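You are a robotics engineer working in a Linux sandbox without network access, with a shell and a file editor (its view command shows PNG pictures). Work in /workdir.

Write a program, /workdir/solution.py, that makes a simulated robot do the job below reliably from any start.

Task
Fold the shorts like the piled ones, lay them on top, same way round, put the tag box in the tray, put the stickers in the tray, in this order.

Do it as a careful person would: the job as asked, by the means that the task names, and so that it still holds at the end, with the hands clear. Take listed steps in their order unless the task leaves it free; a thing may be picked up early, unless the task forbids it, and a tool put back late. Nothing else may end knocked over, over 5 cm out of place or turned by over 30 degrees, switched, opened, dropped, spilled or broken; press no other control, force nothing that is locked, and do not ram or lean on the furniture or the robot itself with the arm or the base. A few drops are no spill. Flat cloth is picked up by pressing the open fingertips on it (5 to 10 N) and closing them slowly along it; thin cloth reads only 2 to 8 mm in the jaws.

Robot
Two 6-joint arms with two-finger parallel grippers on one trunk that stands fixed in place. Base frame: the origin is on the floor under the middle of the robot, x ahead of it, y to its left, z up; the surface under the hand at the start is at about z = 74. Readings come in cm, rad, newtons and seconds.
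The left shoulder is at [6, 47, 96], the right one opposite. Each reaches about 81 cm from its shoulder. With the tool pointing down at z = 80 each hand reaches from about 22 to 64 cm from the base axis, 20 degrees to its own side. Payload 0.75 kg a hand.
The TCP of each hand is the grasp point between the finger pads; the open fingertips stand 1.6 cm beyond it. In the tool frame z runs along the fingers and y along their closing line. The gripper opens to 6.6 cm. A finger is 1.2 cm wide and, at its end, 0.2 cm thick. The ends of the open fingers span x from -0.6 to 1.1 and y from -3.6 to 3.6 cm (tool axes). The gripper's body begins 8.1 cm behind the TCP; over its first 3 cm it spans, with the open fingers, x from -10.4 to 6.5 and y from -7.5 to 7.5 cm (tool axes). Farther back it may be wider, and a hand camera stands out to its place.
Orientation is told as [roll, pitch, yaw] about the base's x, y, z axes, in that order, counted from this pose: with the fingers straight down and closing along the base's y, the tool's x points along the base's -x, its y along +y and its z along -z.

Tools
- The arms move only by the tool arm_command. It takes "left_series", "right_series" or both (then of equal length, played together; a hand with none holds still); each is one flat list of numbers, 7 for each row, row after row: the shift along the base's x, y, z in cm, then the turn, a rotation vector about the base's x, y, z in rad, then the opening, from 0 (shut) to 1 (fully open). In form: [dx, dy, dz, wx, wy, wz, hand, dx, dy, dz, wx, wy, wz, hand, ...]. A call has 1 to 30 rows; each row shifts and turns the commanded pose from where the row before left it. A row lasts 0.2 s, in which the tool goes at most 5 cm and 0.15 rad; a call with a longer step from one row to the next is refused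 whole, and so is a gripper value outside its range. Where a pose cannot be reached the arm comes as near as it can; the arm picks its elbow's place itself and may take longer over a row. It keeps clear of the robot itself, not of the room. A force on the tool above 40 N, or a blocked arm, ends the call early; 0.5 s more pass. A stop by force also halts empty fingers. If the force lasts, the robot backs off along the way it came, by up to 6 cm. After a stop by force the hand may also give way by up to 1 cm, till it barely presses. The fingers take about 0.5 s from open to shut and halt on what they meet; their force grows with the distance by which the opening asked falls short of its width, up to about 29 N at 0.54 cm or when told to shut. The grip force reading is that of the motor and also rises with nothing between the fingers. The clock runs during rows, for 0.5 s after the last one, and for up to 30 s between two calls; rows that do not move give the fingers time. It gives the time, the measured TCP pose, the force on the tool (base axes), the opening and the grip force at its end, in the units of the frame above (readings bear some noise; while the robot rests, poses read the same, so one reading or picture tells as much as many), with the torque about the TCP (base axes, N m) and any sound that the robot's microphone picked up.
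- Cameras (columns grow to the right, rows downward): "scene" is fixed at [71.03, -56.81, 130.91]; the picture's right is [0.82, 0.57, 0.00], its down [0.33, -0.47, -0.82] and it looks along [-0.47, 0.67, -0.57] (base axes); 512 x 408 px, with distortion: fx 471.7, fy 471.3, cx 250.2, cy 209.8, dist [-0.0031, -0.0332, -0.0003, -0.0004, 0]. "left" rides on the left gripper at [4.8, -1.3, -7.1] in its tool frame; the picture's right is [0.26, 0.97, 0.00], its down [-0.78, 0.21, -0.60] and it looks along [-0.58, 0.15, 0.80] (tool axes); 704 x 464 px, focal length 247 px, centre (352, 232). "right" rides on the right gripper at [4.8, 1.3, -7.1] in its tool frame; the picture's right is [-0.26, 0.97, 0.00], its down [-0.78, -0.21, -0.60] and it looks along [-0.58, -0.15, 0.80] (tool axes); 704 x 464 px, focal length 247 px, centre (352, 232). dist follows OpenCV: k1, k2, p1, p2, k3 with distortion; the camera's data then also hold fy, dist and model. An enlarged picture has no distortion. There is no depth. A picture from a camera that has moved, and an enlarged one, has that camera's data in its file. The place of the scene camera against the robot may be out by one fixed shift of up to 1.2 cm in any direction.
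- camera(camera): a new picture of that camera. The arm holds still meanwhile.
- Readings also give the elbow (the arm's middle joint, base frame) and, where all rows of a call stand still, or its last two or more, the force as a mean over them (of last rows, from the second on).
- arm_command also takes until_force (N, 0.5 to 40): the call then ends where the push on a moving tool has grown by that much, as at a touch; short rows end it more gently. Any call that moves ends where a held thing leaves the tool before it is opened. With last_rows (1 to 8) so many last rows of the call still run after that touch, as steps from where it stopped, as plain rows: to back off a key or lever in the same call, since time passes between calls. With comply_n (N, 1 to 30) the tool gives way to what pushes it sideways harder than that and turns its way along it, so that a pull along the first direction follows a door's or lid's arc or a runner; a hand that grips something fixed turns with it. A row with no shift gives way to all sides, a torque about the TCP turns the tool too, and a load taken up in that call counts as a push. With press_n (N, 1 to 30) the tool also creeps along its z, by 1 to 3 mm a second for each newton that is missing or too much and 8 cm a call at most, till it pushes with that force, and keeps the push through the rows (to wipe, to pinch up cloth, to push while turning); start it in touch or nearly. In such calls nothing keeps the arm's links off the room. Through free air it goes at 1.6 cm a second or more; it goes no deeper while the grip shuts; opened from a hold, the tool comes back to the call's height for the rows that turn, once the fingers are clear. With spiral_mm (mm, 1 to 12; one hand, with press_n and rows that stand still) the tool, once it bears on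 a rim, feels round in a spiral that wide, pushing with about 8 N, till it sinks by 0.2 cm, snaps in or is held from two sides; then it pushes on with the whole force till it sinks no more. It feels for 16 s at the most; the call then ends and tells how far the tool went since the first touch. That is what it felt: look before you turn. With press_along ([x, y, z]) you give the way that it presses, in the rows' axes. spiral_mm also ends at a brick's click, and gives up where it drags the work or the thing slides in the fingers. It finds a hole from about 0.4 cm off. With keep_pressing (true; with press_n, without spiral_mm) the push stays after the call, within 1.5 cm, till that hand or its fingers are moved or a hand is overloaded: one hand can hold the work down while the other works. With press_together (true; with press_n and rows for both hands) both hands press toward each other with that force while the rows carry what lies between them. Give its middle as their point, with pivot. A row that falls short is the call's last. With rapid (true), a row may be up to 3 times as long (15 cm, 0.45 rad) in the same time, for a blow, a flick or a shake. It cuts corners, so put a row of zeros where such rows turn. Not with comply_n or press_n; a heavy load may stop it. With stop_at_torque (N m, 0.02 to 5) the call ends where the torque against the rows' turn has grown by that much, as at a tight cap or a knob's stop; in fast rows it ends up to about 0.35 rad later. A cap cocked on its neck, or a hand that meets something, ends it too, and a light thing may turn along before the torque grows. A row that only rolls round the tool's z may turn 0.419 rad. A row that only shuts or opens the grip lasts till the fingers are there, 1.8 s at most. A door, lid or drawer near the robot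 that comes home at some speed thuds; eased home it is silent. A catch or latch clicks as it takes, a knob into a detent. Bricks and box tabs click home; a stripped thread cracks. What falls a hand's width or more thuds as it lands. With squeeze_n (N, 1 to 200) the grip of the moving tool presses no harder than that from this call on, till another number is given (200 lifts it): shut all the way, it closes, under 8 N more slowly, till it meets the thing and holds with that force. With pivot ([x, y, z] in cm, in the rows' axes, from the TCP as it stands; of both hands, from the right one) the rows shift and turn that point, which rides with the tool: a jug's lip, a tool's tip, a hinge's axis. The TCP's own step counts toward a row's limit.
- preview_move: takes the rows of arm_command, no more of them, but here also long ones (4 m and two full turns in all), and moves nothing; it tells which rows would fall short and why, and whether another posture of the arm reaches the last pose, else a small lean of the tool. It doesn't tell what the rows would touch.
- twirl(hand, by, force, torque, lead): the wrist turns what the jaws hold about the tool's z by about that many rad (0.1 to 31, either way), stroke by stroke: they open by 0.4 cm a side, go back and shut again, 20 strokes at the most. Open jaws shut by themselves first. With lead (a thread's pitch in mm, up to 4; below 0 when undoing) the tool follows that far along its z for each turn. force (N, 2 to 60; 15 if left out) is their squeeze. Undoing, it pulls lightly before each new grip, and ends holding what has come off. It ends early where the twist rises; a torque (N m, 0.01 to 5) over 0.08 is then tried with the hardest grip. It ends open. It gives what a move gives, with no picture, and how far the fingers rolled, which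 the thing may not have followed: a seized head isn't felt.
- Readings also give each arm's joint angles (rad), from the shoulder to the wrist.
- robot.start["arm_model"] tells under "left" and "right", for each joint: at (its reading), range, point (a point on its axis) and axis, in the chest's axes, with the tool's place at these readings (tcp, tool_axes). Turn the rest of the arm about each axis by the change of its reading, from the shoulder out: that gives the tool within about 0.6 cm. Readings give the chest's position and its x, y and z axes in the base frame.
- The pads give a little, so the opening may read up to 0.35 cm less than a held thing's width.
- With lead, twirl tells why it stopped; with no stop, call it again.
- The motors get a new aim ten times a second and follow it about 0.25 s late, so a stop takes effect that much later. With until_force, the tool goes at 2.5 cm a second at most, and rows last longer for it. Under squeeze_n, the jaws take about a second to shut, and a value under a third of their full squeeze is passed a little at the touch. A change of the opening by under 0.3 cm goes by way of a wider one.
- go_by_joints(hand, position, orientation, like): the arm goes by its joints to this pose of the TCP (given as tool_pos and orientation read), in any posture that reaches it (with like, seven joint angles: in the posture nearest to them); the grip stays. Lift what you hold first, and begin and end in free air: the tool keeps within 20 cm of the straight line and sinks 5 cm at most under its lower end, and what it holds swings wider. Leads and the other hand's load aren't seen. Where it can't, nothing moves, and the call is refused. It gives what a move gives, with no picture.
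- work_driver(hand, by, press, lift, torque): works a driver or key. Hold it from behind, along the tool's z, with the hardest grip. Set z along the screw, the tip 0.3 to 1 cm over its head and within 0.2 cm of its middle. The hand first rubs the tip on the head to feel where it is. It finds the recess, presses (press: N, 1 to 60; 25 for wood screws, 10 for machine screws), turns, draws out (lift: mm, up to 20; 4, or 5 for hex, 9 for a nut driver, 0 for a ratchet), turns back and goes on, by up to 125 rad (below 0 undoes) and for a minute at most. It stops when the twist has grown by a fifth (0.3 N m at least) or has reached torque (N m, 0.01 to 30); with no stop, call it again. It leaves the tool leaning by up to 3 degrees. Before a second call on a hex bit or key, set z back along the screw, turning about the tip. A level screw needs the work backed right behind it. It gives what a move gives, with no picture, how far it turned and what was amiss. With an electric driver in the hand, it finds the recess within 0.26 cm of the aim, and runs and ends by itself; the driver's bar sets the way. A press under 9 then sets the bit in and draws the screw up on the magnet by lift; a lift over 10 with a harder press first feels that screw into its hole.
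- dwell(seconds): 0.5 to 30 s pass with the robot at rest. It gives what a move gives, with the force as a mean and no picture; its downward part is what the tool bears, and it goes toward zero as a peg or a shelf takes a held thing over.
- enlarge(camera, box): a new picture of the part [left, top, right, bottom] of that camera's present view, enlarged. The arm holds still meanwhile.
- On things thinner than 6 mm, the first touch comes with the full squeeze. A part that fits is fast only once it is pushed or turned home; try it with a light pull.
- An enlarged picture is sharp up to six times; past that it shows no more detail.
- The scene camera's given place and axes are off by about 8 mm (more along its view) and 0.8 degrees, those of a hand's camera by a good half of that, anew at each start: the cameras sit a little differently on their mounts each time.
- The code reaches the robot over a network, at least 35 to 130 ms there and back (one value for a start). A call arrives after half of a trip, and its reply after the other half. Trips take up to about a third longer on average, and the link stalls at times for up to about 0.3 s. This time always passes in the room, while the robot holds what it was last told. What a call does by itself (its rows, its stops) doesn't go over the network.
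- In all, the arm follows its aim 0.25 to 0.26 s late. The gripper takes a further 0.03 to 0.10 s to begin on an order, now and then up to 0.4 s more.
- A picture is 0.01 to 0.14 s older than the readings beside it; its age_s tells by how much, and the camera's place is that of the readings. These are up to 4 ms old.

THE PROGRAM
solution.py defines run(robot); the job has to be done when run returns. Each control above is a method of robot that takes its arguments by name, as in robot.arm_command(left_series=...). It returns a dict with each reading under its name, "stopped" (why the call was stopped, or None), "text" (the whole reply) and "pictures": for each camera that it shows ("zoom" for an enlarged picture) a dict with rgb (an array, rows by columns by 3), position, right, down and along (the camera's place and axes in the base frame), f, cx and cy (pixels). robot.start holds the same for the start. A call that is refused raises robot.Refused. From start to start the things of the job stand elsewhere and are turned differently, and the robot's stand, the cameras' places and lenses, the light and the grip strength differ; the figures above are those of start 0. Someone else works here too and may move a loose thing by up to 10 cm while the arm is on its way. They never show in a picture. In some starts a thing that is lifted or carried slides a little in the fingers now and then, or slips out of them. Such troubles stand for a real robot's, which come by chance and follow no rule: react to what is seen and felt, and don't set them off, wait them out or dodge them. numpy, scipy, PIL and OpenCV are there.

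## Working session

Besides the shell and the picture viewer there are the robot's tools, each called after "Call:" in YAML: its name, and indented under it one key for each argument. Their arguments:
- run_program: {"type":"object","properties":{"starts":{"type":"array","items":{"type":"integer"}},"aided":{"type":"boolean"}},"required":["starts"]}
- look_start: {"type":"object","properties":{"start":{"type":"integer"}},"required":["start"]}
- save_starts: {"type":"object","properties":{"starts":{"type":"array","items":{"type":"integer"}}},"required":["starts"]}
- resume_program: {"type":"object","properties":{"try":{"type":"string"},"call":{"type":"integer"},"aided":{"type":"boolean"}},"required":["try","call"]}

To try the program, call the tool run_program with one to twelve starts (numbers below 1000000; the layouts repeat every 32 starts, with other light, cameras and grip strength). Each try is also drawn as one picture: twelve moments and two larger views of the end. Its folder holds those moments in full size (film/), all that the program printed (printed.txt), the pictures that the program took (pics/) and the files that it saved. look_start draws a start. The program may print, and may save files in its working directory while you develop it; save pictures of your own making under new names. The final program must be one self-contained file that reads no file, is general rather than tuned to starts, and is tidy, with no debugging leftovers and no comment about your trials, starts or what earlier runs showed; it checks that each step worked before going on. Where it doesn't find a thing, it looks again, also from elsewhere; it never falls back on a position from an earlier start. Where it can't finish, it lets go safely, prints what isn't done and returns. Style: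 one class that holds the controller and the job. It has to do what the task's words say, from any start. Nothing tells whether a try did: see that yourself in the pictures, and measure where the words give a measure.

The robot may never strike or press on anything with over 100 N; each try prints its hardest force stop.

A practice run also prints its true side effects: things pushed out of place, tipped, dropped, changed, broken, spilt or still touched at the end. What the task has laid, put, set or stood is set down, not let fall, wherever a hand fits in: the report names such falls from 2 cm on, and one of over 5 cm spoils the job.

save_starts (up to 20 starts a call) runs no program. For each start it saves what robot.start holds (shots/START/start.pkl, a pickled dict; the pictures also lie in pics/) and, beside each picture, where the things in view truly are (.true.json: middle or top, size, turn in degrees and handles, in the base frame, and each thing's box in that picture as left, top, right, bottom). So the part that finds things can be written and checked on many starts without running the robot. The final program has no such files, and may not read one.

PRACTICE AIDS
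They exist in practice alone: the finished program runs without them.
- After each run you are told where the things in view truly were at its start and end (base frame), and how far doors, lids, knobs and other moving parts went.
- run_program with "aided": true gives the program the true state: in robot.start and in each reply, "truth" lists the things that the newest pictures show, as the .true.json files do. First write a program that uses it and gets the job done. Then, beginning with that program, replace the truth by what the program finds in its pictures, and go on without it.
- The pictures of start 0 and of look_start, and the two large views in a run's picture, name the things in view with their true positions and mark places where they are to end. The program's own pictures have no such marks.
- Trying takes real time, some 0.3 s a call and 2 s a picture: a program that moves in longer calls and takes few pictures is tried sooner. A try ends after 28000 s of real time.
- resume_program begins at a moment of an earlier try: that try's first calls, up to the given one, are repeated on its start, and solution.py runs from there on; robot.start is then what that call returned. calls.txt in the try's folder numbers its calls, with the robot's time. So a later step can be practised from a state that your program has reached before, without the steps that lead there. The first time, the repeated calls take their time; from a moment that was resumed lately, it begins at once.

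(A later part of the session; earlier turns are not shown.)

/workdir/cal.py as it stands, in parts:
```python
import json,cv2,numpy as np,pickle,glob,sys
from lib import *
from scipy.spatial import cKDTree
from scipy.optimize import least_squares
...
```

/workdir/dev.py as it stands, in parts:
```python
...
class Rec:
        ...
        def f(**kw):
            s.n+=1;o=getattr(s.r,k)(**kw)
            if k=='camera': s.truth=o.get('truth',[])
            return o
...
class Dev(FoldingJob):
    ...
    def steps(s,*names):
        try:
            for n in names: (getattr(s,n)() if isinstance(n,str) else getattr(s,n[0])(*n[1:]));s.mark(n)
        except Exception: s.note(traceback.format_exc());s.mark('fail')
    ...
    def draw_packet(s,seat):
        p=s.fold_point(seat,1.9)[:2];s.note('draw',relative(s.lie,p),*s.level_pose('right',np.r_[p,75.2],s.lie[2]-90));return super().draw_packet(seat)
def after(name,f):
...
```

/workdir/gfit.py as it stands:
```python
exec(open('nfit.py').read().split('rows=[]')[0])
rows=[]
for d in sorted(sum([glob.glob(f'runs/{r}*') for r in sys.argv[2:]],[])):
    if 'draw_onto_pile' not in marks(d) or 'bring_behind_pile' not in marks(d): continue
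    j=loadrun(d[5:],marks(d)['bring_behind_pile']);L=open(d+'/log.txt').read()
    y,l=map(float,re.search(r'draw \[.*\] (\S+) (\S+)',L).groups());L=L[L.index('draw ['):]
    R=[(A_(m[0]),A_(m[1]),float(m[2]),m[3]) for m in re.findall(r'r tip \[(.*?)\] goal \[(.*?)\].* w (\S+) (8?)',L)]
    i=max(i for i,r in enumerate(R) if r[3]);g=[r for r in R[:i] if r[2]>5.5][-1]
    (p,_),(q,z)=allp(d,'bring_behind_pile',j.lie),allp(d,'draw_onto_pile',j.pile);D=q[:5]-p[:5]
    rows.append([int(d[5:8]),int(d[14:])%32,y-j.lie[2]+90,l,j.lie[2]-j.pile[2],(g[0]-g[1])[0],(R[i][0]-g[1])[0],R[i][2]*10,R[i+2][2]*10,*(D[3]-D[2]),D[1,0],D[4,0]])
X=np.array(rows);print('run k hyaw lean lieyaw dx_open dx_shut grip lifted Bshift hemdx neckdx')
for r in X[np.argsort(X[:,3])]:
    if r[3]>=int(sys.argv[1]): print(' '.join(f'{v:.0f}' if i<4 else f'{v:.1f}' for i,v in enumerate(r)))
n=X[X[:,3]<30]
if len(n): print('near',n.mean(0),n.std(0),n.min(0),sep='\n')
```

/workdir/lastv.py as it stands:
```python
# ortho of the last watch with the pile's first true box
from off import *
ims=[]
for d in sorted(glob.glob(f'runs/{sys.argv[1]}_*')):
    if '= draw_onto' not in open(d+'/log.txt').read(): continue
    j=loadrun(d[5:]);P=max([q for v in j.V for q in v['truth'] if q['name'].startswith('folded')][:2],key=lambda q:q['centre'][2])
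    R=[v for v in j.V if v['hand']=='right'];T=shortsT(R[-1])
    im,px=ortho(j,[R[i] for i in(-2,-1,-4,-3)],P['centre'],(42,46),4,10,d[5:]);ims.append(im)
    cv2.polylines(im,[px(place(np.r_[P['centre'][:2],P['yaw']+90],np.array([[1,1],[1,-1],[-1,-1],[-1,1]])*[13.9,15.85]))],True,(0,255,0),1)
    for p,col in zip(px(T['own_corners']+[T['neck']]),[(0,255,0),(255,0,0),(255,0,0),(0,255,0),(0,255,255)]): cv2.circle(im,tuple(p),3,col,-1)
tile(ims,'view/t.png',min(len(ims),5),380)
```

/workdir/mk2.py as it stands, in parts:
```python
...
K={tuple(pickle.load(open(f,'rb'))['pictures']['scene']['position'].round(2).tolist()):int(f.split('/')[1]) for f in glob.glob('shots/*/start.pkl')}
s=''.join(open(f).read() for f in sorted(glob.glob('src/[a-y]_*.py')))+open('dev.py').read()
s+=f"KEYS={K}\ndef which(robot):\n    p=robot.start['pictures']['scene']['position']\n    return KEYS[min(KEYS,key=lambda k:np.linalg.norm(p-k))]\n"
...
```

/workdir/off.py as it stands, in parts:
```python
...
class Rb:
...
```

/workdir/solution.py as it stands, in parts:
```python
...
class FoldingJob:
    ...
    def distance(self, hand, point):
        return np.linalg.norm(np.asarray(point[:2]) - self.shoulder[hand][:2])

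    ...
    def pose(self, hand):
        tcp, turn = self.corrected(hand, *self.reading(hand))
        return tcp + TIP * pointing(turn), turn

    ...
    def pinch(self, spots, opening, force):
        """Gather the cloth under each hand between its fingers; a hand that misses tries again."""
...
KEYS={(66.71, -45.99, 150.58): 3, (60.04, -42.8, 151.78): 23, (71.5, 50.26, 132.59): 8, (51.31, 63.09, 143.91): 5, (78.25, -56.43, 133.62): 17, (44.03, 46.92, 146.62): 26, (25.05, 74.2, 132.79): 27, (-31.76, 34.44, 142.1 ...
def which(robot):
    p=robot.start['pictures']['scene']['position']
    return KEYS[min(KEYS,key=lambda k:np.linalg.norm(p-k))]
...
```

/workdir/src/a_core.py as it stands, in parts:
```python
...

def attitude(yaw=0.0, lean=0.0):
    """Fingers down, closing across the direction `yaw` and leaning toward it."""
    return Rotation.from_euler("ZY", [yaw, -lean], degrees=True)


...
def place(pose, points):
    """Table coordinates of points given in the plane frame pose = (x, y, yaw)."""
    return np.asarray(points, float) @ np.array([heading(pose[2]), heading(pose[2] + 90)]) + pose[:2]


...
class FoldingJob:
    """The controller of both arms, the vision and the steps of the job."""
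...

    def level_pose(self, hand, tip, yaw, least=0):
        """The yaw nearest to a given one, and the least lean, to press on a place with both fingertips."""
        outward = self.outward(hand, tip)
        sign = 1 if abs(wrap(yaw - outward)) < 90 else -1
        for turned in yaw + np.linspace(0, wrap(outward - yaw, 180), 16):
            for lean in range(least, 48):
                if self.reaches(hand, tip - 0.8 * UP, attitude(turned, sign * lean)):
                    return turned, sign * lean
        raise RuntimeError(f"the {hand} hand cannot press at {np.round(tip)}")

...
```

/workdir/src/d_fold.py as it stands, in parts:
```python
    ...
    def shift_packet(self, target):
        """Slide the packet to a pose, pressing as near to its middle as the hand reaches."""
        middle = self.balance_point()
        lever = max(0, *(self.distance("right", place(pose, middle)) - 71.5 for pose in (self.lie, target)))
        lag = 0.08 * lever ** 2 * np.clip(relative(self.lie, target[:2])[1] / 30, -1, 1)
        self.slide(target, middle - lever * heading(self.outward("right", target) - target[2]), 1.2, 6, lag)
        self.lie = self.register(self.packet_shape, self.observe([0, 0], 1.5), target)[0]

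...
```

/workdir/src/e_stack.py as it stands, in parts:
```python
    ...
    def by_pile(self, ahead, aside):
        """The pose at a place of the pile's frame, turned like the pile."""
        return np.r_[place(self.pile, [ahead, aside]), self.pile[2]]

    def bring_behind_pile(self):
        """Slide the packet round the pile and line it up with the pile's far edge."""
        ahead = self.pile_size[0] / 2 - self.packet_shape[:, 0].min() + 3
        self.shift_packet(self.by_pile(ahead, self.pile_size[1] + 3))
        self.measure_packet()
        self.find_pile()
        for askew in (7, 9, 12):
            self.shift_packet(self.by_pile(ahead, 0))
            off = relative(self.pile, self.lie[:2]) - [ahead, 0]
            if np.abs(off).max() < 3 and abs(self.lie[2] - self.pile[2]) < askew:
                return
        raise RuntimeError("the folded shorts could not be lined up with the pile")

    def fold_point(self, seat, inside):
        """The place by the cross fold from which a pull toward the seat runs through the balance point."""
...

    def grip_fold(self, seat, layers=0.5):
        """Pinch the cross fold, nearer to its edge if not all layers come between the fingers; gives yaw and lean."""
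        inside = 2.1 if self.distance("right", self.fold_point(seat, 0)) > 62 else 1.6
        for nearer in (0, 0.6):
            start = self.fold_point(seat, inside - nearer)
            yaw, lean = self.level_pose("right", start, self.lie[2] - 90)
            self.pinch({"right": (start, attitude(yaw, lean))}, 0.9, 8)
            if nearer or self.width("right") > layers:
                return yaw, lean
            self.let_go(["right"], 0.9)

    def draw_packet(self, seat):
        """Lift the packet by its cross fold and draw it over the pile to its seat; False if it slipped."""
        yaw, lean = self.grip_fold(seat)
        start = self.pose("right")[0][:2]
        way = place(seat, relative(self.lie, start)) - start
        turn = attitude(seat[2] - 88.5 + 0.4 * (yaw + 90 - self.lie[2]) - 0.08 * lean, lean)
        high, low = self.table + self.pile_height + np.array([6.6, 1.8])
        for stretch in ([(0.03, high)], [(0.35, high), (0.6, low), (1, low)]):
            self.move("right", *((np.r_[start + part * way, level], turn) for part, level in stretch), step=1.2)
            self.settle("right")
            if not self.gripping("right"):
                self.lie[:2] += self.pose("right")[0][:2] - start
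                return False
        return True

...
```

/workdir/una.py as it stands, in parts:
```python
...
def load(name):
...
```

```bash
cd /workdir && cp -r src src_v45 && python3 - <<'E'
s=open('src/a_core.py').read()
s=s.replace('''def attitude(yaw=0.0, lean=0.0):
    """Fingers down, closing across the direction `yaw` and leaning toward it."""
    return Rotation.from_euler("ZY", [yaw, -lean], degrees=True)''','''def attitude(yaw=0.0, lean=0.0, bank=0.0):
    """Fingers down, closing across the direction `yaw` and leaning toward it; `bank` raises the left one."""
    return Rotation.from_euler("ZXY", [yaw, bank, -lean], degrees=True)''')
s=s.replace("def level_pose(self, hand, tip, yaw, least=0):","def level_pose(self, hand, tip, yaw, least=0, bank=0):").replace("attitude(turned, sign * lean)):","attitude(turned, sign * lean, bank)):")
open('src/a_core.py','w').write(s)
E
python3 - <<'E'
from off import *
P=pickle.load(open('piles.pkl','rb'));j=FoldingJob(Rb(0))
for k in(1,26,25,17,15,29,30,14,19,24,12):
    p=P[k][0];fr=np.r_[p['centre'][:2],p['yaw']+90];o=[]
    for y,b in((2,0),(2,6),(2,10),(2,14),(7,0),(7,10)):
        a,l=j.level_pose('right',np.r_[place(fr,[18.6,y]),75.2],fr[2]+3-90,0,b);o.append((round(a-fr[2]-3+90),l))
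    print(k,o)
E
```

```text
1 [(42, 46), (37, 44), (33, 43), (29, 42), (35, 42), (26, 36)]
26 [(22, 46), (18, 40), (14, 38), (11, 34), (15, 37), (4, 29)]
25 [(29, 42), (25, 37), (21, 34), (12, 39), (22, 43), (13, 29)]
17 [(22, 42), (15, 42), (11, 39), (7, 33), (12, 44), (4, 25)]
15 [(14, 41), (7, 41), (4, 34), (0, 27), (8, 33), (0, 16)]
29 [(17, 35), (8, 32), (4, 25), (0, 16), (13, 28), (0, 12)]
30 [(3, 40), (0, 30), (0, 22), (0, 16), (0, 23), (0, 7)]
14 [(0, 31), (0, 21), (0, 16), (0, 11), (0, 14), (0, 2)]
19 [(0, 36), (0, 16), (0, 8), (0, 2), (0, 15), (0, 0)]
24 [(0, 24), (0, 12), (0, 6), (0, 0), (0, 9), (0, 0)]
12 [(0, 16), (0, 7), (0, 2), (0, 0), (0, 3), (0, 0)]
```

```bash
cd /workdir && python3 - <<'E'
s=open('mk2.py').read()
s=s.replace("s=''.join(open(f)","import json\nK.update({tuple(round(x,2) for x in json.load(open(f))['position']):int(f.split('start')[1].split('/')[0]) for f in glob.glob('runs/0[34]*/pics/000_scene.json')})\ns=''.join(open(f)",1)
open('mk2.py','w').write(s)
s=open('src/e_stack.py').read()
a=s.index('    def grip_fold');b=s.index('        start = self.pose("right")[0][:2]\n')
s=s[:a]+'''    def draw_packet(self, seat):
        """Lift the packet by its cross fold and draw it over the pile to its seat; False if it slipped."""
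        far = self.distance("right", self.fold_point(seat, 0)) > 62
        start, bank = self.fold_point(seat, 2.1 if far else 1.6), self.P["bank"] * far
        yaw, lean = self.level_pose("right", start, self.lie[2] - 90, bank=bank)
        self.pinch({"right": (start, attitude(yaw, lean, bank))}, 0.9, 8)
'''+s[b:]
s=s.replace("self.by_pile(ahead, 0))","self.by_pile(ahead, self.P['aside']))").replace("- [ahead, 0]","- [ahead, self.P['aside']]")
open('src/e_stack.py','w').write(s)
s=open('src/d_fold.py').read()
s=s.replace("1.2, 6, lag)","1.2, min(6 + lever, 12), lag)")
open('src/d_fold.py','w').write(s)
s=open('dev.py').read()
s=s.replace("s.lie[2]-90));return","s.lie[2]-90,0,s.P.get('bank',0)));return")
open('dev.py','w').write(s)
E
cat > x3.py <<'E'
def run(robot):
    j=Dev(robot);k=which(robot)
    j.P=dict(bank=10,aside=0) if k in(33,49,57,122) else dict(bank=10,aside=9) if k in(65,81,89,58) else dict(bank=0,aside=9)
    j.steps('survey','fold_waist','fold_leg','tuck_legs','square_packet','bring_behind_pile','draw_onto_pile','show')
E
python3 mk2.py x3.py; grep -o "^KEYS.*" solution.py | python3 -c "exec(input());print([k for k in(33,49,57,122,65,81,89,58,1,17,25,26) if k not in KEYS.values()],len(KEYS),len(set(KEYS.values())))"
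```

```text
undefined: set()
[] 103 103
```

Call:
run_program:
  starts: [33,49,57,122,65,81,89,58,1,17,25,26]
  aided: true

```text
start 33: the program ran to its end; ended at 441 s after 285 calls; force stops 0; side effects: none; picture: runs/046_start33/film.png
truly, at the start (base frame, cm): red shorts middle [53.8, -28.0, 74.3], its own corners (two of the hem, then the upper outer ends) [[30.0, 3.7, 74.6], [30.0, -59.7, 74.6], [78.0, -47.8, 74.7], [77.9, -8.5, 75.1]], the middle of its top edge [78.0, -28.0, 74.2], 100% lying open; tag box middle [31.6, 14.6, 75.4], turned 27.0 degrees; order tray top [53.0, 16.0, 74.4], turned -90.0 degrees; stickers middle [40.9, 11.5, 75.3], turned 91.0 degrees; tray middle [53.0, 16.0, 76.0], turned -90.0 degrees
truly, at the end (base frame, cm): red shorts middle [51.8, -76.8, 78.1], its own corners (two of the hem, then the upper outer ends) [[58.7, -92.0, 76.9], [60.5, -93.8, 76.7], [67.3, -83.1, 76.6], [65.3, -82.5, 79.2]], the middle of its top edge [66.6, -63.9, 78.2], 31% lying open; tag box middle [31.6, 14.6, 75.4], turned 27.0 degrees; order tray top [53.0, 16.0, 74.4], turned -90.0 degrees; stickers middle [40.9, 11.5, 75.3], turned 91.0 degrees

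start 49: the program ran to its end; ended at 468 s after 309 calls; force stops 0; side effects: none; picture: runs/046_start49/film.png
truly, at the start (base frame, cm): red shorts middle [48.8, -33.0, 74.3], its own corners (two of the hem, then the upper outer ends) [[25.0, -1.3, 74.6], [25.0, -64.7, 74.6], [73.0, -52.8, 74.7], [72.9, -13.5, 75.1]], the middle of its top edge [73.0, -33.0, 74.2], 100% lying open; tag box middle [32.5, 17.0, 75.4], turned -133.0 degrees; order tray top [48.0, 11.0, 74.4], turned -90.0 degrees; stickers middle [35.4, 4.8, 75.3], turned 6.0 degrees; tray middle [48.0, 11.0, 76.0], turned -90.0 degrees
truly, at the end (base frame, cm): red shorts middle [45.8, -82.8, 78.1], its own corners (two of the hem, then the upper outer ends) [[52.0, -99.4, 76.7], [53.8, -99.8, 77.3], [61.6, -88.4, 77.7], [58.0, -89.6, 78.5]], the middle of its top edge [60.6, -70.6, 79.8], 30% lying open; tag box middle [32.5, 17.0, 75.4], turned -133.0 degrees; order tray top [48.0, 11.0, 74.4], turned -90.0 degrees; stickers middle [35.4, 4.8, 75.3], turned 6.0 degrees

start 57: the program ran to its end; ended at 383 s after 253 calls; force stops 0; side effects: none; picture: runs/046_start57/film.png
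truly, at the start (base frame, cm): red shorts middle [53.8, -28.0, 74.3], its own corners (two of the hem, then the upper outer ends) [[30.0, 3.7, 74.6], [30.0, -59.7, 74.6], [78.0, -47.8, 74.7], [77.9, -8.5, 75.1]], the middle of its top edge [78.0, -28.0, 74.2], 100% lying open; tag box middle [38.6, 24.1, 75.4], turned 49.0 degrees; order tray top [53.0, 16.0, 74.4], turned -90.0 degrees; stickers middle [38.6, 11.6, 75.3], turned -79.0 degrees; tray middle [53.0, 16.0, 76.0], turned -90.0 degrees
truly, at the end (base frame, cm): red shorts middle [49.5, -76.0, 78.6], its own corners (two of the hem, then the upper outer ends) [[60.0, -84.3, 77.8], [56.9, -93.4, 77.3], [63.1, -83.4, 77.5], [61.7, -81.8, 79.9]], the middle of its top edge [63.2, -64.0, 78.1], 26% lying open; tag box middle [38.6, 24.1, 75.4], turned 49.0 degrees; order tray top [53.0, 16.0, 74.4], turned -90.0 degrees; stickers middle [38.6, 11.6, 75.3], turned -79.0 degrees

start 122: the program ran to its end; ended at 440 s after 287 calls; force stops 0; side effects: none; picture: runs/046_start122/film.png
truly, at the start (base frame, cm): red shorts middle [48.8, -38.0, 74.3], its own corners (two of the hem, then the upper outer ends) [[25.0, -6.3, 74.6], [25.0, -69.7, 74.6], [73.0, -57.8, 74.7], [72.9, -18.5, 75.1]], the middle of its top edge [73.0, -38.0, 74.2], 100% lying open; tag box middle [34.4, 12.5, 75.4], turned 113.0 degrees; order tray top [48.0, 6.0, 74.4], turned -90.0 degrees; stickers middle [32.5, 2.0, 75.3], turned 33.0 degrees; tray middle [48.0, 6.0, 76.0], turned -90.0 degrees
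truly, at the end (base frame, cm): red shorts middle [42.4, -86.3, 78.1], its own corners (two of the hem, then the upper outer ends) [[49.0, -103.2, 76.6], [50.0, -103.0, 78.0], [58.1, -91.1, 77.5], [56.3, -92.4, 78.8]], the middle of its top edge [57.3, -73.8, 79.3], 31% lying open; tag box middle [34.4, 12.5, 75.4], turned 113.0 degrees; order tray top [48.0, 6.0, 74.4], turned -90.0 degrees; stickers middle [32.5, 2.0, 75.3], turned 33.0 degrees

start 65: the program ran to its end; ended at 414 s after 277 calls; force stops 0; side effects: none; picture: runs/046_start65/film.png
truly, at the start (base frame, cm): red shorts middle [53.8, -28.0, 74.3], its own corners (two of the hem, then the upper outer ends) [[30.0, 3.7, 74.6], [30.0, -59.7, 74.6], [78.0, -47.8, 74.7], [77.9, -8.5, 75.1]], the middle of its top edge [78.0, -28.0, 74.2], 100% lying open; tag box middle [31.6, 14.6, 75.4], turned 27.0 degrees; order tray top [53.0, 16.0, 74.4], turned -90.0 degrees; stickers middle [40.9, 11.5, 75.3], turned 91.0 degrees; tray middle [53.0, 16.0, 76.0], turned -90.0 degrees
truly, at the end (base frame, cm): red shorts middle [51.2, -76.8, 78.5], its own corners (two of the hem, then the upper outer ends) [[58.8, -84.9, 78.3], [61.2, -87.2, 77.3], [65.1, -85.3, 77.3], [63.8, -84.6, 79.5]], the middle of its top edge [67.1, -66.2, 78.2], 26% lying open; tag box middle [31.6, 14.6, 75.4], turned 27.0 degrees

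start 81: the program ran to its end; ended at 450 s after 303 calls; force stops 0; side effects: none; picture: runs/046_start81/film.png
truly, at the start (base frame, cm): red shorts middle [48.8, -33.0, 74.3], its own corners (two of the hem, then the upper outer ends) [[25.0, -1.3, 74.6], [25.0, -64.7, 74.6], [73.0, -52.8, 74.7], [72.9, -13.5, 75.1]], the middle of its top edge [73.0, -33.0, 74.2], 100% lying open; tag box middle [32.5, 17.0, 75.4], turned -133.0 degrees; order tray top [48.0, 11.0, 74.4], turned -90.0 degrees; stickers middle [35.4, 4.8, 75.3], turned 6.0 degrees; tray middle [48.0, 11.0, 76.0], turned -90.0 degrees
truly, at the end (base frame, cm): red shorts middle [45.7, -81.7, 78.1], its own corners (two of the hem, then the upper outer ends) [[51.6, -96.9, 77.7], [54.0, -98.3, 77.6], [61.8, -86.2, 77.6], [59.8, -87.0, 78.9]], the middle of its top edge [60.2, -67.6, 79.0], 31% lying open; tag box middle [32.5, 17.0, 75.4], turned -133.0 degrees; order tray top [48.0, 11.0, 74.4], turned -90.0 degrees; stickers middle [35.4, 4.8, 75.3], turned 6.0 degrees

start 89: the program ran to its end; ended at 442 s after 299 calls; force stops 0; side effects: none; picture: runs/046_start89/film.png
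truly, at the start (base frame, cm): red shorts middle [53.8, -28.0, 74.3], its own corners (two of the hem, then the upper outer ends) [[30.0, 3.7, 74.6], [30.0, -59.7, 74.6], [78.0, -47.8, 74.7], [77.9, -8.5, 75.1]], the middle of its top edge [78.0, -28.0, 74.2], 100% lying open; tag box middle [38.6, 24.1, 75.4], turned 49.0 degrees; order tray top [53.0, 16.0, 74.4], turned -90.0 degrees; stickers middle [38.6, 11.6, 75.3], turned -79.0 degrees; tray middle [53.0, 16.0, 76.0], turned -90.0 degrees
truly, at the end (base frame, cm): red shorts middle [48.8, -75.3, 78.3], its own corners (two of the hem, then the upper outer ends) [[56.2, -87.4, 77.4], [56.4, -92.4, 77.3], [64.6, -81.5, 77.7], [61.2, -82.2, 78.7]], the middle of its top edge [64.0, -63.1, 79.1], 30% lying open; tag box middle [38.6, 24.1, 75.4], turned 49.0 degrees; order tray top [53.0, 16.1, 74.4], turned -90.0 degrees; stickers middle [38.6, 11.6, 75.3], turned -79.0 degrees

start 58: the program ran to its end; ended at 382 s after 245 calls; force stops 0; side effects: none; picture: runs/046_start58/film.png
truly, at the start (base frame, cm): red shorts middle [48.8, -38.0, 74.3], its own corners (two of the hem, then the upper outer ends) [[25.0, -6.3, 74.6], [25.0, -69.7, 74.6], [73.0, -57.8, 74.7], [72.9, -18.5, 75.1]], the middle of its top edge [73.0, -38.0, 74.2], 100% lying open; tag box middle [34.4, 12.5, 75.4], turned 113.0 degrees; order tray top [48.0, 6.0, 74.4], turned -90.0 degrees; stickers middle [32.5, 2.0, 75.3], turned 33.0 degrees; tray middle [48.0, 6.0, 76.0], turned -90.0 degrees
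truly, at the end (base frame, cm): red shorts middle [41.8, -86.3, 78.0], its own corners (two of the hem, then the upper outer ends) [[48.9, -103.7, 77.1], [49.5, -102.4, 78.5], [56.1, -92.0, 77.5], [53.5, -95.2, 78.9]], the middle of its top edge [57.0, -76.9, 79.5], 31% lying open; tag box middle [34.4, 12.5, 75.4], turned 113.0 degrees; order tray top [48.0, 6.0, 74.4], turned -90.0 degrees; stickers middle [32.5, 2.0, 75.3], turned 33.0 degrees

start 1: the program ran to its end; ended at 454 s after 288 calls; force stops 0; side effects: none; picture: runs/046_start1/film.png
truly, at the start (base frame, cm): red shorts middle [53.8, -28.0, 74.3], its own corners (two of the hem, then the upper outer ends) [[30.0, 3.7, 74.6], [30.0, -59.7, 74.6], [78.0, -47.8, 74.7], [77.9, -8.5, 75.1]], the middle of its top edge [78.0, -28.0, 74.2], 100% lying open; tag box middle [31.6, 14.6, 75.4], turned 27.0 degrees; order tray top [53.0, 16.0, 74.4], turned -90.0 degrees; stickers middle [40.9, 11.5, 75.3], turned 91.0 degrees; tray middle [53.0, 16.0, 76.0], turned -90.0 degrees
truly, at the end (base frame, cm): red shorts middle [51.8, -76.6, 78.4], its own corners (two of the hem, then the upper outer ends) [[61.4, -86.5, 77.4], [61.9, -89.1, 76.9], [65.6, -83.9, 77.4], [63.3, -84.1, 79.2]], the middle of its top edge [65.9, -65.3, 79.3], 26% lying open; tag box middle [31.6, 14.6, 75.4], turned 27.0 degrees; order tray top [53.0, 16.0, 74.4], turned -90.0 degrees; stickers middle [40.9, 11.5, 75.3], turned 91.0 degrees

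start 17: the program ran to its end; ended at 422 s after 279 calls; force stops 0; side effects: none; picture: runs/046_start17/film.png
truly, at the start (base frame, cm): red shorts middle [48.8, -33.0, 74.3], its own corners (two of the hem, then the upper outer ends) [[25.0, -1.3, 74.6], [25.0, -64.7, 74.6], [73.0, -52.8, 74.7], [72.9, -13.5, 75.1]], the middle of its top edge [73.0, -33.0, 74.2], 100% lying open; tag box middle [32.5, 17.0, 75.4], turned -133.0 degrees; order tray top [48.0, 11.0, 74.4], turned -90.0 degrees; stickers middle [35.4, 4.8, 75.3], turned 6.0 degrees; tray middle [48.0, 11.0, 76.0], turned -90.0 degrees
truly, at the end (base frame, cm): red shorts middle [47.0, -82.8, 78.1], its own corners (two of the hem, then the upper outer ends) [[54.1, -98.1, 77.0], [55.1, -100.2, 77.6], [61.3, -89.6, 77.4], [58.4, -91.0, 78.7]], the middle of its top edge [62.2, -72.1, 79.7], 30% lying open; tag box middle [32.5, 17.0, 75.4], turned -133.0 degrees; order tray top [48.0, 11.0, 74.4], turned -90.0 degrees; stickers middle [35.4, 4.8, 75.3], turned 6.0 degrees

start 25: the program ran to its end; ended at 442 s after 290 calls; force stops 0; side effects: none; picture: runs/046_start25/film.png
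truly, at the start (base frame, cm): red shorts middle [53.8, -28.0, 74.3], its own corners (two of the hem, then the upper outer ends) [[30.0, 3.7, 74.6], [30.0, -59.7, 74.6], [78.0, -47.8, 74.7], [77.9, -8.5, 75.1]], the middle of its top edge [78.0, -28.0, 74.2], 100% lying open; tag box middle [38.6, 24.1, 75.4], turned 49.0 degrees; order tray top [53.0, 16.0, 74.4], turned -90.0 degrees; stickers middle [38.6, 11.6, 75.3], turned -79.0 degrees; tray middle [53.0, 16.0, 76.0], turned -90.0 degrees
truly, at the end (base frame, cm): red shorts middle [48.5, -75.1, 78.1], its own corners (two of the hem, then the upper outer ends) [[55.7, -90.6, 77.3], [57.8, -92.5, 76.9], [62.6, -82.4, 77.6], [61.7, -80.6, 79.3]], the middle of its top edge [63.1, -62.6, 77.7], 31% lying open; tag box middle [38.6, 24.1, 75.4], turned 49.0 degrees; order tray top [53.0, 16.0, 74.4], turned -90.0 degrees; stickers middle [38.6, 11.6, 75.3], turned -79.0 degrees

start 26: the program ran to its end; ended at 431 s after 283 calls; force stops 0; side effects: none; picture: runs/046_start26/film.png
truly, at the start (base frame, cm): red shorts middle [48.8, -38.0, 74.3], its own corners (two of the hem, then the upper outer ends) [[25.0, -6.3, 74.6], [25.0, -69.7, 74.6], [73.0, -57.8, 74.7], [72.9, -18.5, 75.1]], the middle of its top edge [73.0, -38.0, 74.2], 100% lying open; tag box middle [34.4, 12.5, 75.4], turned 113.0 degrees; order tray top [48.0, 6.0, 74.4], turned -90.0 degrees; stickers middle [32.5, 2.0, 75.3], turned 33.0 degrees; tray middle [48.0, 6.0, 76.0], turned -90.0 degrees
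truly, at the end (base frame, cm): red shorts middle [42.2, -85.9, 78.1], its own corners (two of the hem, then the upper outer ends) [[50.2, -102.3, 77.2], [50.5, -101.2, 78.5], [57.6, -91.4, 77.5], [55.7, -93.5, 78.9]], the middle of its top edge [57.6, -74.8, 79.2], 30% lying open; tag box middle [34.4, 12.5, 75.4], turned 113.0 degrees; order tray top [48.0, 6.0, 74.4], turned -90.0 degrees; stickers middle [32.5, 2.0, 75.3], turned 33.0 degrees
```

```bash
cd /workdir && python3 rep.py 046 | grep -v STOP | sed 's/hem.*OUT far.left.near.right//; s/ B .*//' | tr -d '\n' | sed 's/start/\nstart/g'; echo; python3 gfit.py 0 046 | head -13; python3 lastv.py 046
```

```text
start1 {bank:0,aside:9} A [1. -0. 2.]     [0.1 -0.6 -3.3 -4.8] h 4.2 0.26
start122 {bank:10,aside:0} A [1.7 -0.4 1.9]     [0.2 0. 0.2 -1.2] h 3.2 0.31
start17 {bank:0,aside:9} A [2.3 0. 2.1]     [1.4 -0.3 0.8 1.1] h 2.9 0.3
start25 {bank:0,aside:9} A [2.2 1.3 1.4]     [-1.1 -0.8 0.3 -0.2] h 3.7 0.31
start26 {bank:0,aside:9} A [1.8 -1.2 2.4]     [-0.3 -0.7 0.5 -2.2] h 3.6 0.3
start33 {bank:10,aside:0} A [1.1 0.3 2. ]     [1.3 -1. -1.9 -0.8] h 2.9 0.31
start49 {bank:10,aside:0} A [2.4 1.1 2.8]     [0.1 -0.9 2.1 0.6] h 2.6 0.3
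start57 {bank:10,aside:0} A [2.5 2.7 2.3]     [-1. -1.1 -2.2 0.7] h 5.6 0.26
start58 {bank:10,aside:9} A [1.4 0.2 2.7]     [-1. -0.2 1.7 -0.7] h 2.6 0.31
start65 {bank:10,aside:9} A [1.9 1.5 1.8]     [1.1 -0.8 -2.1 -6.6] h 4.5 0.26
start81 {bank:10,aside:9} A [1.9 0.4 1.5]     [0. -0.5 0.4 -0.8] h 4.0 0.31
start89 {bank:10,aside:9} A [1.4 1.7 3.3]     [0.1 -0.3 -0.4 -0.3] h 3.9 0.3
run k hyaw lean lieyaw dx_open dx_shut grip lifted Bshift hemdx neckdx
46 17 -0 16 2.8 0.6 1.1 10.1 7.0 -0.7 -0.7 0.8 -0.1
46 26 0 28 1.8 0.5 0.9 7.3 6.9 -0.9 -0.6 0.1 -0.8
46 25 9 28 3.0 0.4 0.7 8.5 7.1 -1.3 -0.6 0.1 0.1
46 17 12 32 2.6 0.5 1.0 8.7 7.5 -1.9 -1.7 1.1 1.8
46 17 7 33 2.2 0.2 0.6 8.1 7.4 -2.5 -1.3 -0.2 0.1
46 25 22 35 0.7 0.2 1.2 9.4 7.3 -0.4 -0.4 -0.2 0.1
46 25 23 36 2.5 0.4 0.8 8.8 7.8 -0.5 -0.7 0.9 -0.7
46 26 11 36 1.6 0.0 0.0 8.9 7.0 -0.2 -0.7 2.6 -0.8
46 1 23 37 1.0 0.0 0.5 9.0 7.7 -0.7 -0.5 3.8 1.6
46 1 36 39 1.8 0.4 0.8 9.0 7.8 -1.2 -1.3 4.0 0.6
46 26 12 40 2.1 0.3 0.7 8.8 8.0 -0.4 -0.5 1.3 -0.3
46 1 30 43 1.0 0.0 0.8 8.3 7.8 -1.3 -1.2 3.0 0.9
```

View /workdir/view/t.png

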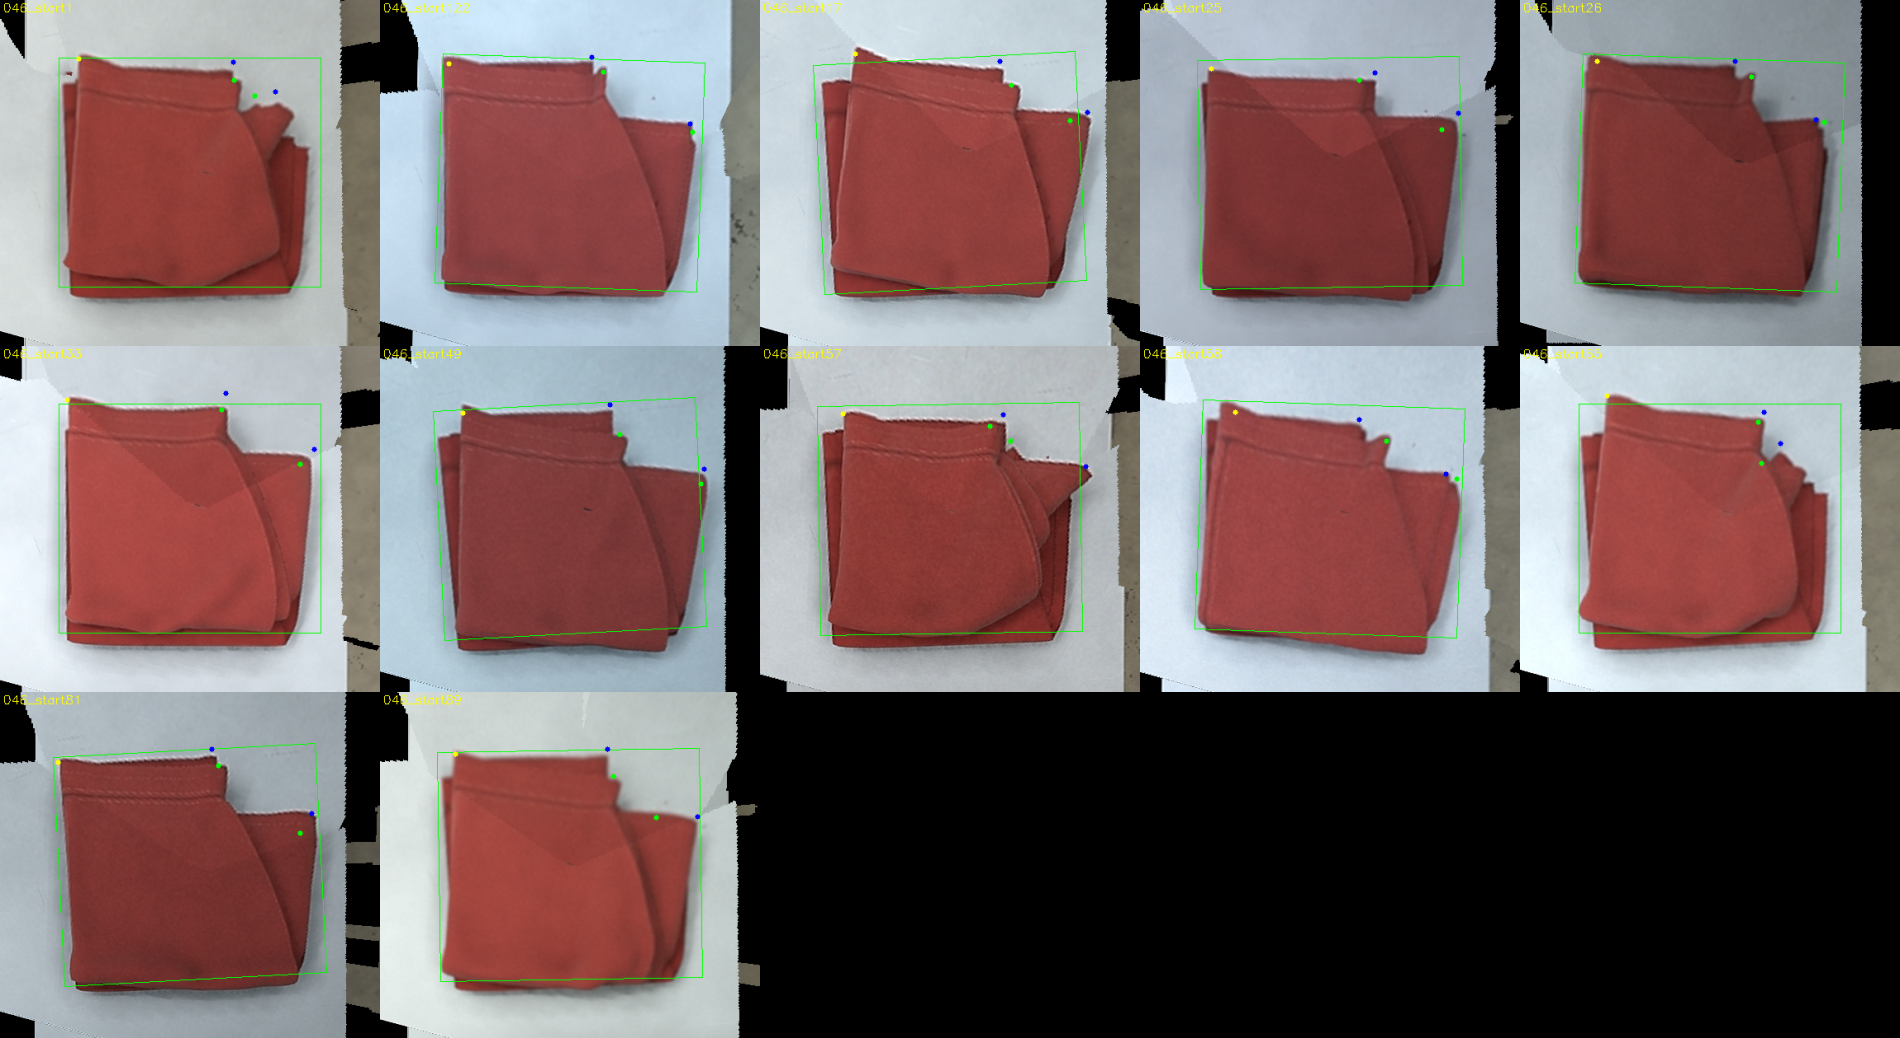

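```bash
cd /workdir && ls src && wc -l src/*.py && cat src/e_stack.py
```

```text
a_core.py
b_vision.py
c_survey.py
d_fold.py
e_stack.py
f_tray.py
z_end.py
  314 src/a_core.py
  163 src/b_vision.py
   73 src/c_survey.py
  218 src/d_fold.py
   76 src/e_stack.py
  187 src/f_tray.py
    4 src/z_end.py
 1035 total
    # ------------------------------------------------------------------ stacking

    def find_pile(self):
        """Look whether the pile still lies where it did."""
        outline = self.cloth_near(self.watch(self.pile[:2]), self.pile_height - 0.5, self.pile[:2])
        apart = (np.abs(relative(self.lie, outline)) > self.pile_size / 2 + 4).any(1)
        pose, misses = self.register(self.pile_shape, outline[apart], self.pile)
        if np.median(np.abs(misses)) > 1:
            raise RuntimeError("the pile was not found again")
        self.pile = pose

    def by_pile(self, ahead, aside):
        """The pose at a place of the pile's frame, turned like the pile."""
        return np.r_[place(self.pile, [ahead, aside]), self.pile[2]]

    def bring_behind_pile(self):
        """Slide the packet round the pile and line it up with the pile's far edge."""
        ahead = self.pile_size[0] / 2 - self.packet_shape[:, 0].min() + 3
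        self.shift_packet(self.by_pile(ahead, self.pile_size[1] + 3))
        self.measure_packet()
        self.find_pile()
        for askew in (7, 9, 12):
            self.shift_packet(self.by_pile(ahead, self.P['aside']))
            off = relative(self.pile, self.lie[:2]) - [ahead, self.P['aside']]
            if np.abs(off).max() < 3 and abs(self.lie[2] - self.pile[2]) < askew:
                return
        raise RuntimeError("the folded shorts could not be lined up with the pile")

    def fold_point(self, seat, inside):
        """The place by the cross fold from which a pull toward the seat runs through the balance point."""
        middle = self.balance_point()
        fold = self.packet_shape[np.abs(self.packet_shape[:, 1] - middle[1]) < 2, 0].min()
        point = np.array([fold + inside, middle[1]])
        for _ in range(3):
            way = point - relative(seat, place(self.lie, point))
            point[1] = middle[1] + (point[0] - middle[0]) * way[1] / way[0]
        on_pile = relative(self.pile, place(self.lie, point))[0] < self.pile_size[0] / 2
        return np.r_[place(self.lie, point), self.table + 1.2 + on_pile * self.pile_height]

    def draw_packet(self, seat):
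        """Lift the packet by its cross fold and draw it over the pile to its seat; False if it slipped."""
        far = self.distance("right", self.fold_point(seat, 0)) > 62
        start, bank = self.fold_point(seat, 2.1 if far else 1.6), self.P["bank"] * far
        yaw, lean = self.level_pose("right", start, self.lie[2] - 90, bank=bank)
        self.pinch({"right": (start, attitude(yaw, lean, bank))}, 0.9, 8)
        start = self.pose("right")[0][:2]
        way = place(seat, relative(self.lie, start)) - start
        turn = attitude(seat[2] - 88.5 + 0.4 * (yaw + 90 - self.lie[2]) - 0.08 * lean, lean)
        high, low = self.table + self.pile_height + np.array([6.6, 1.8])
        for stretch in ([(0.03, high)], [(0.35, high), (0.6, low), (1, low)]):
            self.move("right", *((np.r_[start + part * way, level], turn) for part, level in stretch), step=1.2)
            self.settle("right")
            if not self.gripping("right"):
                self.lie[:2] += self.pose("right")[0][:2] - start
                return False
        return True

    def lay_on_pile(self):
        """Draw the packet onto the pile, stroke its raised fold down and look whether it lies flush."""
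        seat = self.by_pile(0.9, 0)
        for _ in range(3):
            if self.draw_packet(seat):
                break
            self.let_go(["right"])
        else:
            raise RuntimeError("the folded shorts slipped from the fingers")
        self.stroke(3.5 * heading(seat[2] + 180), 0.3)
        self.let_go(["right"], 0.8)
        if self.overhang().max() > 4:
            raise RuntimeError("the shorts do not lie flush with the pile")

    def overhang(self):
        """How far cloth stands out beyond each of the pile's four sides."""
        own = relative(self.pile, self.cloth_near(self.watch(self.pile[:2]), self.pile_height + 1, self.pile[:2]))
        return np.array([own.max(0), -own.min(0)]) - self.pile_size / 2
```

```bash
cd /workdir && cat x3.py && cat st2.py && cat mk2.py && cat dev.py
```

```text
def run(robot):
    j=Dev(robot);k=which(robot)
    j.P=dict(bank=10,aside=0) if k in(33,49,57,122) else dict(bank=10,aside=9) if k in(65,81,89,58) else dict(bank=0,aside=9)
    j.steps('survey','fold_waist','fold_leg','tuck_legs','square_packet','bring_behind_pile','draw_onto_pile','show')
# st2.py N RUN_startK... : ortho of the last N watches
from off import *
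N=int(sys.argv[1]);ims=[]
for name in sys.argv[2:]:
    j=loadrun(name);V=[v for v in j.V if v['hand']=='right'][-4*N:]
    for i in range(0,len(V),4):
        T=shortsT(V[i+3]) or shortsT(V[i]);P=np.array(T['own_corners']+[T['neck']]);c=np.array(T['centre'][:2])
        im,px=ortho(j,[V[i+k] for k in(2,3,0,1)],c-[4,0],(52,46),1.3 if T['centre'][2]<77 else 4.2,8,f"{name} {V[i]['n']}");ims.append(im)
        for p,q,col in zip(px(P),P,[(0,255,0),(255,0,0),(255,0,0),(0,255,0),(0,255,255)]): cv2.circle(im,tuple(p),3,col,-1);cv2.putText(im,f'{q[2]-74:.1f}',tuple(p+[4,0]),0,0.4,col,1)
tile(ims,'view/t.png',N if N>2 else 4,368)
# mk2.py experiment.py [try call]
import sys,pickle,glob
K={tuple(pickle.load(open(f,'rb'))['pictures']['scene']['position'].round(2).tolist()):int(f.split('/')[1]) for f in glob.glob('shots/*/start.pkl')}
import json
K.update({tuple(round(x,2) for x in json.load(open(f))['position']):int(f.split('start')[1].split('/')[0]) for f in glob.glob('runs/0[34]*/pics/000_scene.json')})
s=''.join(open(f).read() for f in sorted(glob.glob('src/[a-y]_*.py')))+open('dev.py').read()
s+=f"KEYS={K}\ndef which(robot):\n    p=robot.start['pictures']['scene']['position']\n    return KEYS[min(KEYS,key=lambda k:np.linalg.norm(p-k))]\n"
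s+=f"STATE={(open(f'runs/{sys.argv[2]}/state{sys.argv[3]}.pkl','rb').read().hex(),int(sys.argv[3])) if len(sys.argv)>2 else ()}\n"
s+=open(sys.argv[1]).read()
compile(s,'solution.py','exec');open('solution.py','w').write(s)

import re
used=set(re.findall(r'self\.(\w+)',s));have=set(re.findall(r'def (\w+)',s))|{n for l in s.split('\n') if ' = ' in l for n in re.findall(r'self\.(\w+)',l.split(' = ')[0])}
print('undefined:',used-have-{'P'})

import pickle,time,traceback
np.set_printoptions(precision=1,suppress=True,linewidth=200)
LOG=open('log.txt','w')
class Rec:
    def __init__(s,r): s.r=r;s.start=r.start;s.Refused=r.Refused;s.n=0;s.truth=r.start.get('truth',[])
    def __getattr__(s,k):
        def f(**kw):
            s.n+=1;o=getattr(s.r,k)(**kw)
            if k=='camera': s.truth=o.get('truth',[])
            return o
        return f
class Dev(FoldingJob):
    def __init__(s,robot,state=None,n0=0):
        super().__init__(Rec(robot));s.V=[];s.robot.n=n0
        if state: s.__dict__.update(pickle.loads(bytes.fromhex(state)))
    def note(s,*a): print(f'[{s.robot.n}]',*[round(float(x),2) if isinstance(x,float) else x for x in a],file=LOG,flush=True)
    def mark(s,name):
        s.note('=====',name,s.reply['time_s'])
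        pickle.dump({k:v for k,v in s.__dict__.items() if k not in('robot','reply','V')},open(f'state{s.robot.n}.pkl','wb'))
    def play(s,tracks,**kw):
        r=super().play(tracks,**kw);q=s.reply
        extra=[l for l in q['text'].split('\n') if not l.startswith(('left_','right_','chest','time_s','right joints','left joints'))]
        for h in tracks: s.note('  .',h[0],'tip',s.pose(h)[0],'goal',s.goal[h][0],'F',q[h+'_contact_force'],'w',q[h+'_gripper_width'],kw.get('press_n',''),q['stopped'] or '',*extra)
        if not r: s.note('STOP',q['stopped'],*extra)
        return r
    def snap(s,h,picture=None):
        v=super().snap(h,picture);s.V.append({k:x for k,x in v.items() if k not in('rgb','smooth','labels')});s.V[-1].update(n=s.robot.n,truth=s.robot.truth)
        cv2.imwrite(f'v{s.robot.n:03d}_{h}.png',v['rgb'][...,::-1]);pickle.dump(s.V,open('views.pkl','wb'))
        for t in s.robot.truth:
            if 'own_corners' in t:
                m=(t['own_corners'],t['neck'],t['top_z'])
                if m!=getattr(s,'lastT',None): s.note('T',*m)
                s.lastT=m
        return v
    def calibrate(s,views):
        super().calibrate(views);s.note('cal',[np.degrees(e[:6]) for e in s.errors.values()])
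    def steps(s,*names):
        try:
            for n in names: (getattr(s,n)() if isinstance(n,str) else getattr(s,n[0])(*n[1:]));s.mark(n)
        except Exception: s.note(traceback.format_exc());s.mark('fail')
    def peek(s,*cams):
        for c in cams or('scene',):
            v=s.robot.camera(camera=c)['pictures'][c]
            if c=='left':
                q=np.array([v['right'],v['down'],v['along']])@(np.r_[s.pile[:2]+[8,10],77]-v['position']);u=v['f']*q[:2]/q[2]+[v['cx'],v['cy']]
                z=s.robot.enlarge(camera=c,box=[int(x) for x in(u[0]-110,u[1]-70,u[0]+110,u[1]+70)])['pictures']['zoom']['rgb'];cv2.imwrite(f'z{s.robot.n:03d}.png',z[::-1,::-1,::-1])
        for t in s.robot.truth:
            if 'own_corners' in t: s.note('T',t['own_corners'],t['neck'],t['top_z'])
    def zoom(s,point,half=20,c='left'):
        v=s.robot.camera(camera=c)['pictures'][c];v=dict(v,hand=c,sensitivity=s.sensitivity(c,*s.reading(c),np.array(v['position']),camera=True))
        u=s.project(v,np.array(point,float));r=half*v['f']/((point-v['position'])@v['along'])
        z=s.robot.enlarge(camera=c,box=[int(x) for x in np.clip((u[0]-r,u[1]-r*.66,u[0]+r,u[1]+r*.66),0,(703,463,703,463))])['pictures']['zoom']['rgb'];cv2.imwrite(f'z{s.robot.n:03d}.png',z[::-1,::-1,::-1])
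        for t in s.robot.truth:
            if 'own_corners' in t: s.note('T',t['own_corners'],t['neck'],t['top_z'])
    def own(s,c='right'):
        z=s.robot.camera(camera=c)['pictures'][c]['rgb'];cv2.imwrite(f'z{s.robot.n:03d}.png',z[::-1,::-1,::-1])
    def find_mount(s,h,views):
        r=super().find_mount(h,views);s.note('mount',h,s.errors[h][12:].round(2).tolist(),r);return r
    def show(s):
        s.park('right');s.travel('left',np.array([33,max(s.pile[1]+66,-14),112.]),attitude(-88,50),0);s.zoom(np.r_[s.pile[:2],77],24);s.park('left')
    def draw_onto_pile(s): s.lay_on_pile()
    def draw_packet(s,seat):
        p=s.fold_point(seat,1.9)[:2];s.note('draw',relative(s.lie,p),*s.level_pose('right',np.r_[p,75.2],s.lie[2]-90,0,s.P.get('bank',0)));return super().draw_packet(seat)
def after(name,f):
    def g(s,*a,**k):
        r=getattr(FoldingJob,name)(s,*a,**k);s.note(*f(s,r,a));return r
    setattr(Dev,name,g)
after('measure_pile',lambda s,r,a:("shorts",s.lie,s.length,s.hem_width,s.waist_width,"pile",s.pile,s.pile_size,s.pile_height))
after('bring_waist_near',lambda s,r,a:("near",s.lie))
after('find_right_half',lambda s,r,a:("half",s.lie))
after('find_half',lambda s,r,a:("folded half",s.lie,r))
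after('measure_packet',lambda s,r,a:("packet",s.lie,np.ptp(s.packet_shape,axis=0)))
after('find_pile',lambda s,r,a:("pile again",s.pile))
after('shift_packet',lambda s,r,a:("shift",a[0],"got",s.lie-a[0]))
after('overhang',lambda s,r,a:("stack",r.ravel()))
after('find_tray',lambda s,r,a:("tray",s.tray,s.tray_size))
after('spot_thing',lambda s,r,a:("spot",a[1],a[3],*r))
after('spread_packet',lambda s,r,a:("spread",float(a[0])))
```

```bash
cd /workdir && python3 st2.py 3 046_start1 046_start57 046_start65 046_start33
```

```text
(no output)
```

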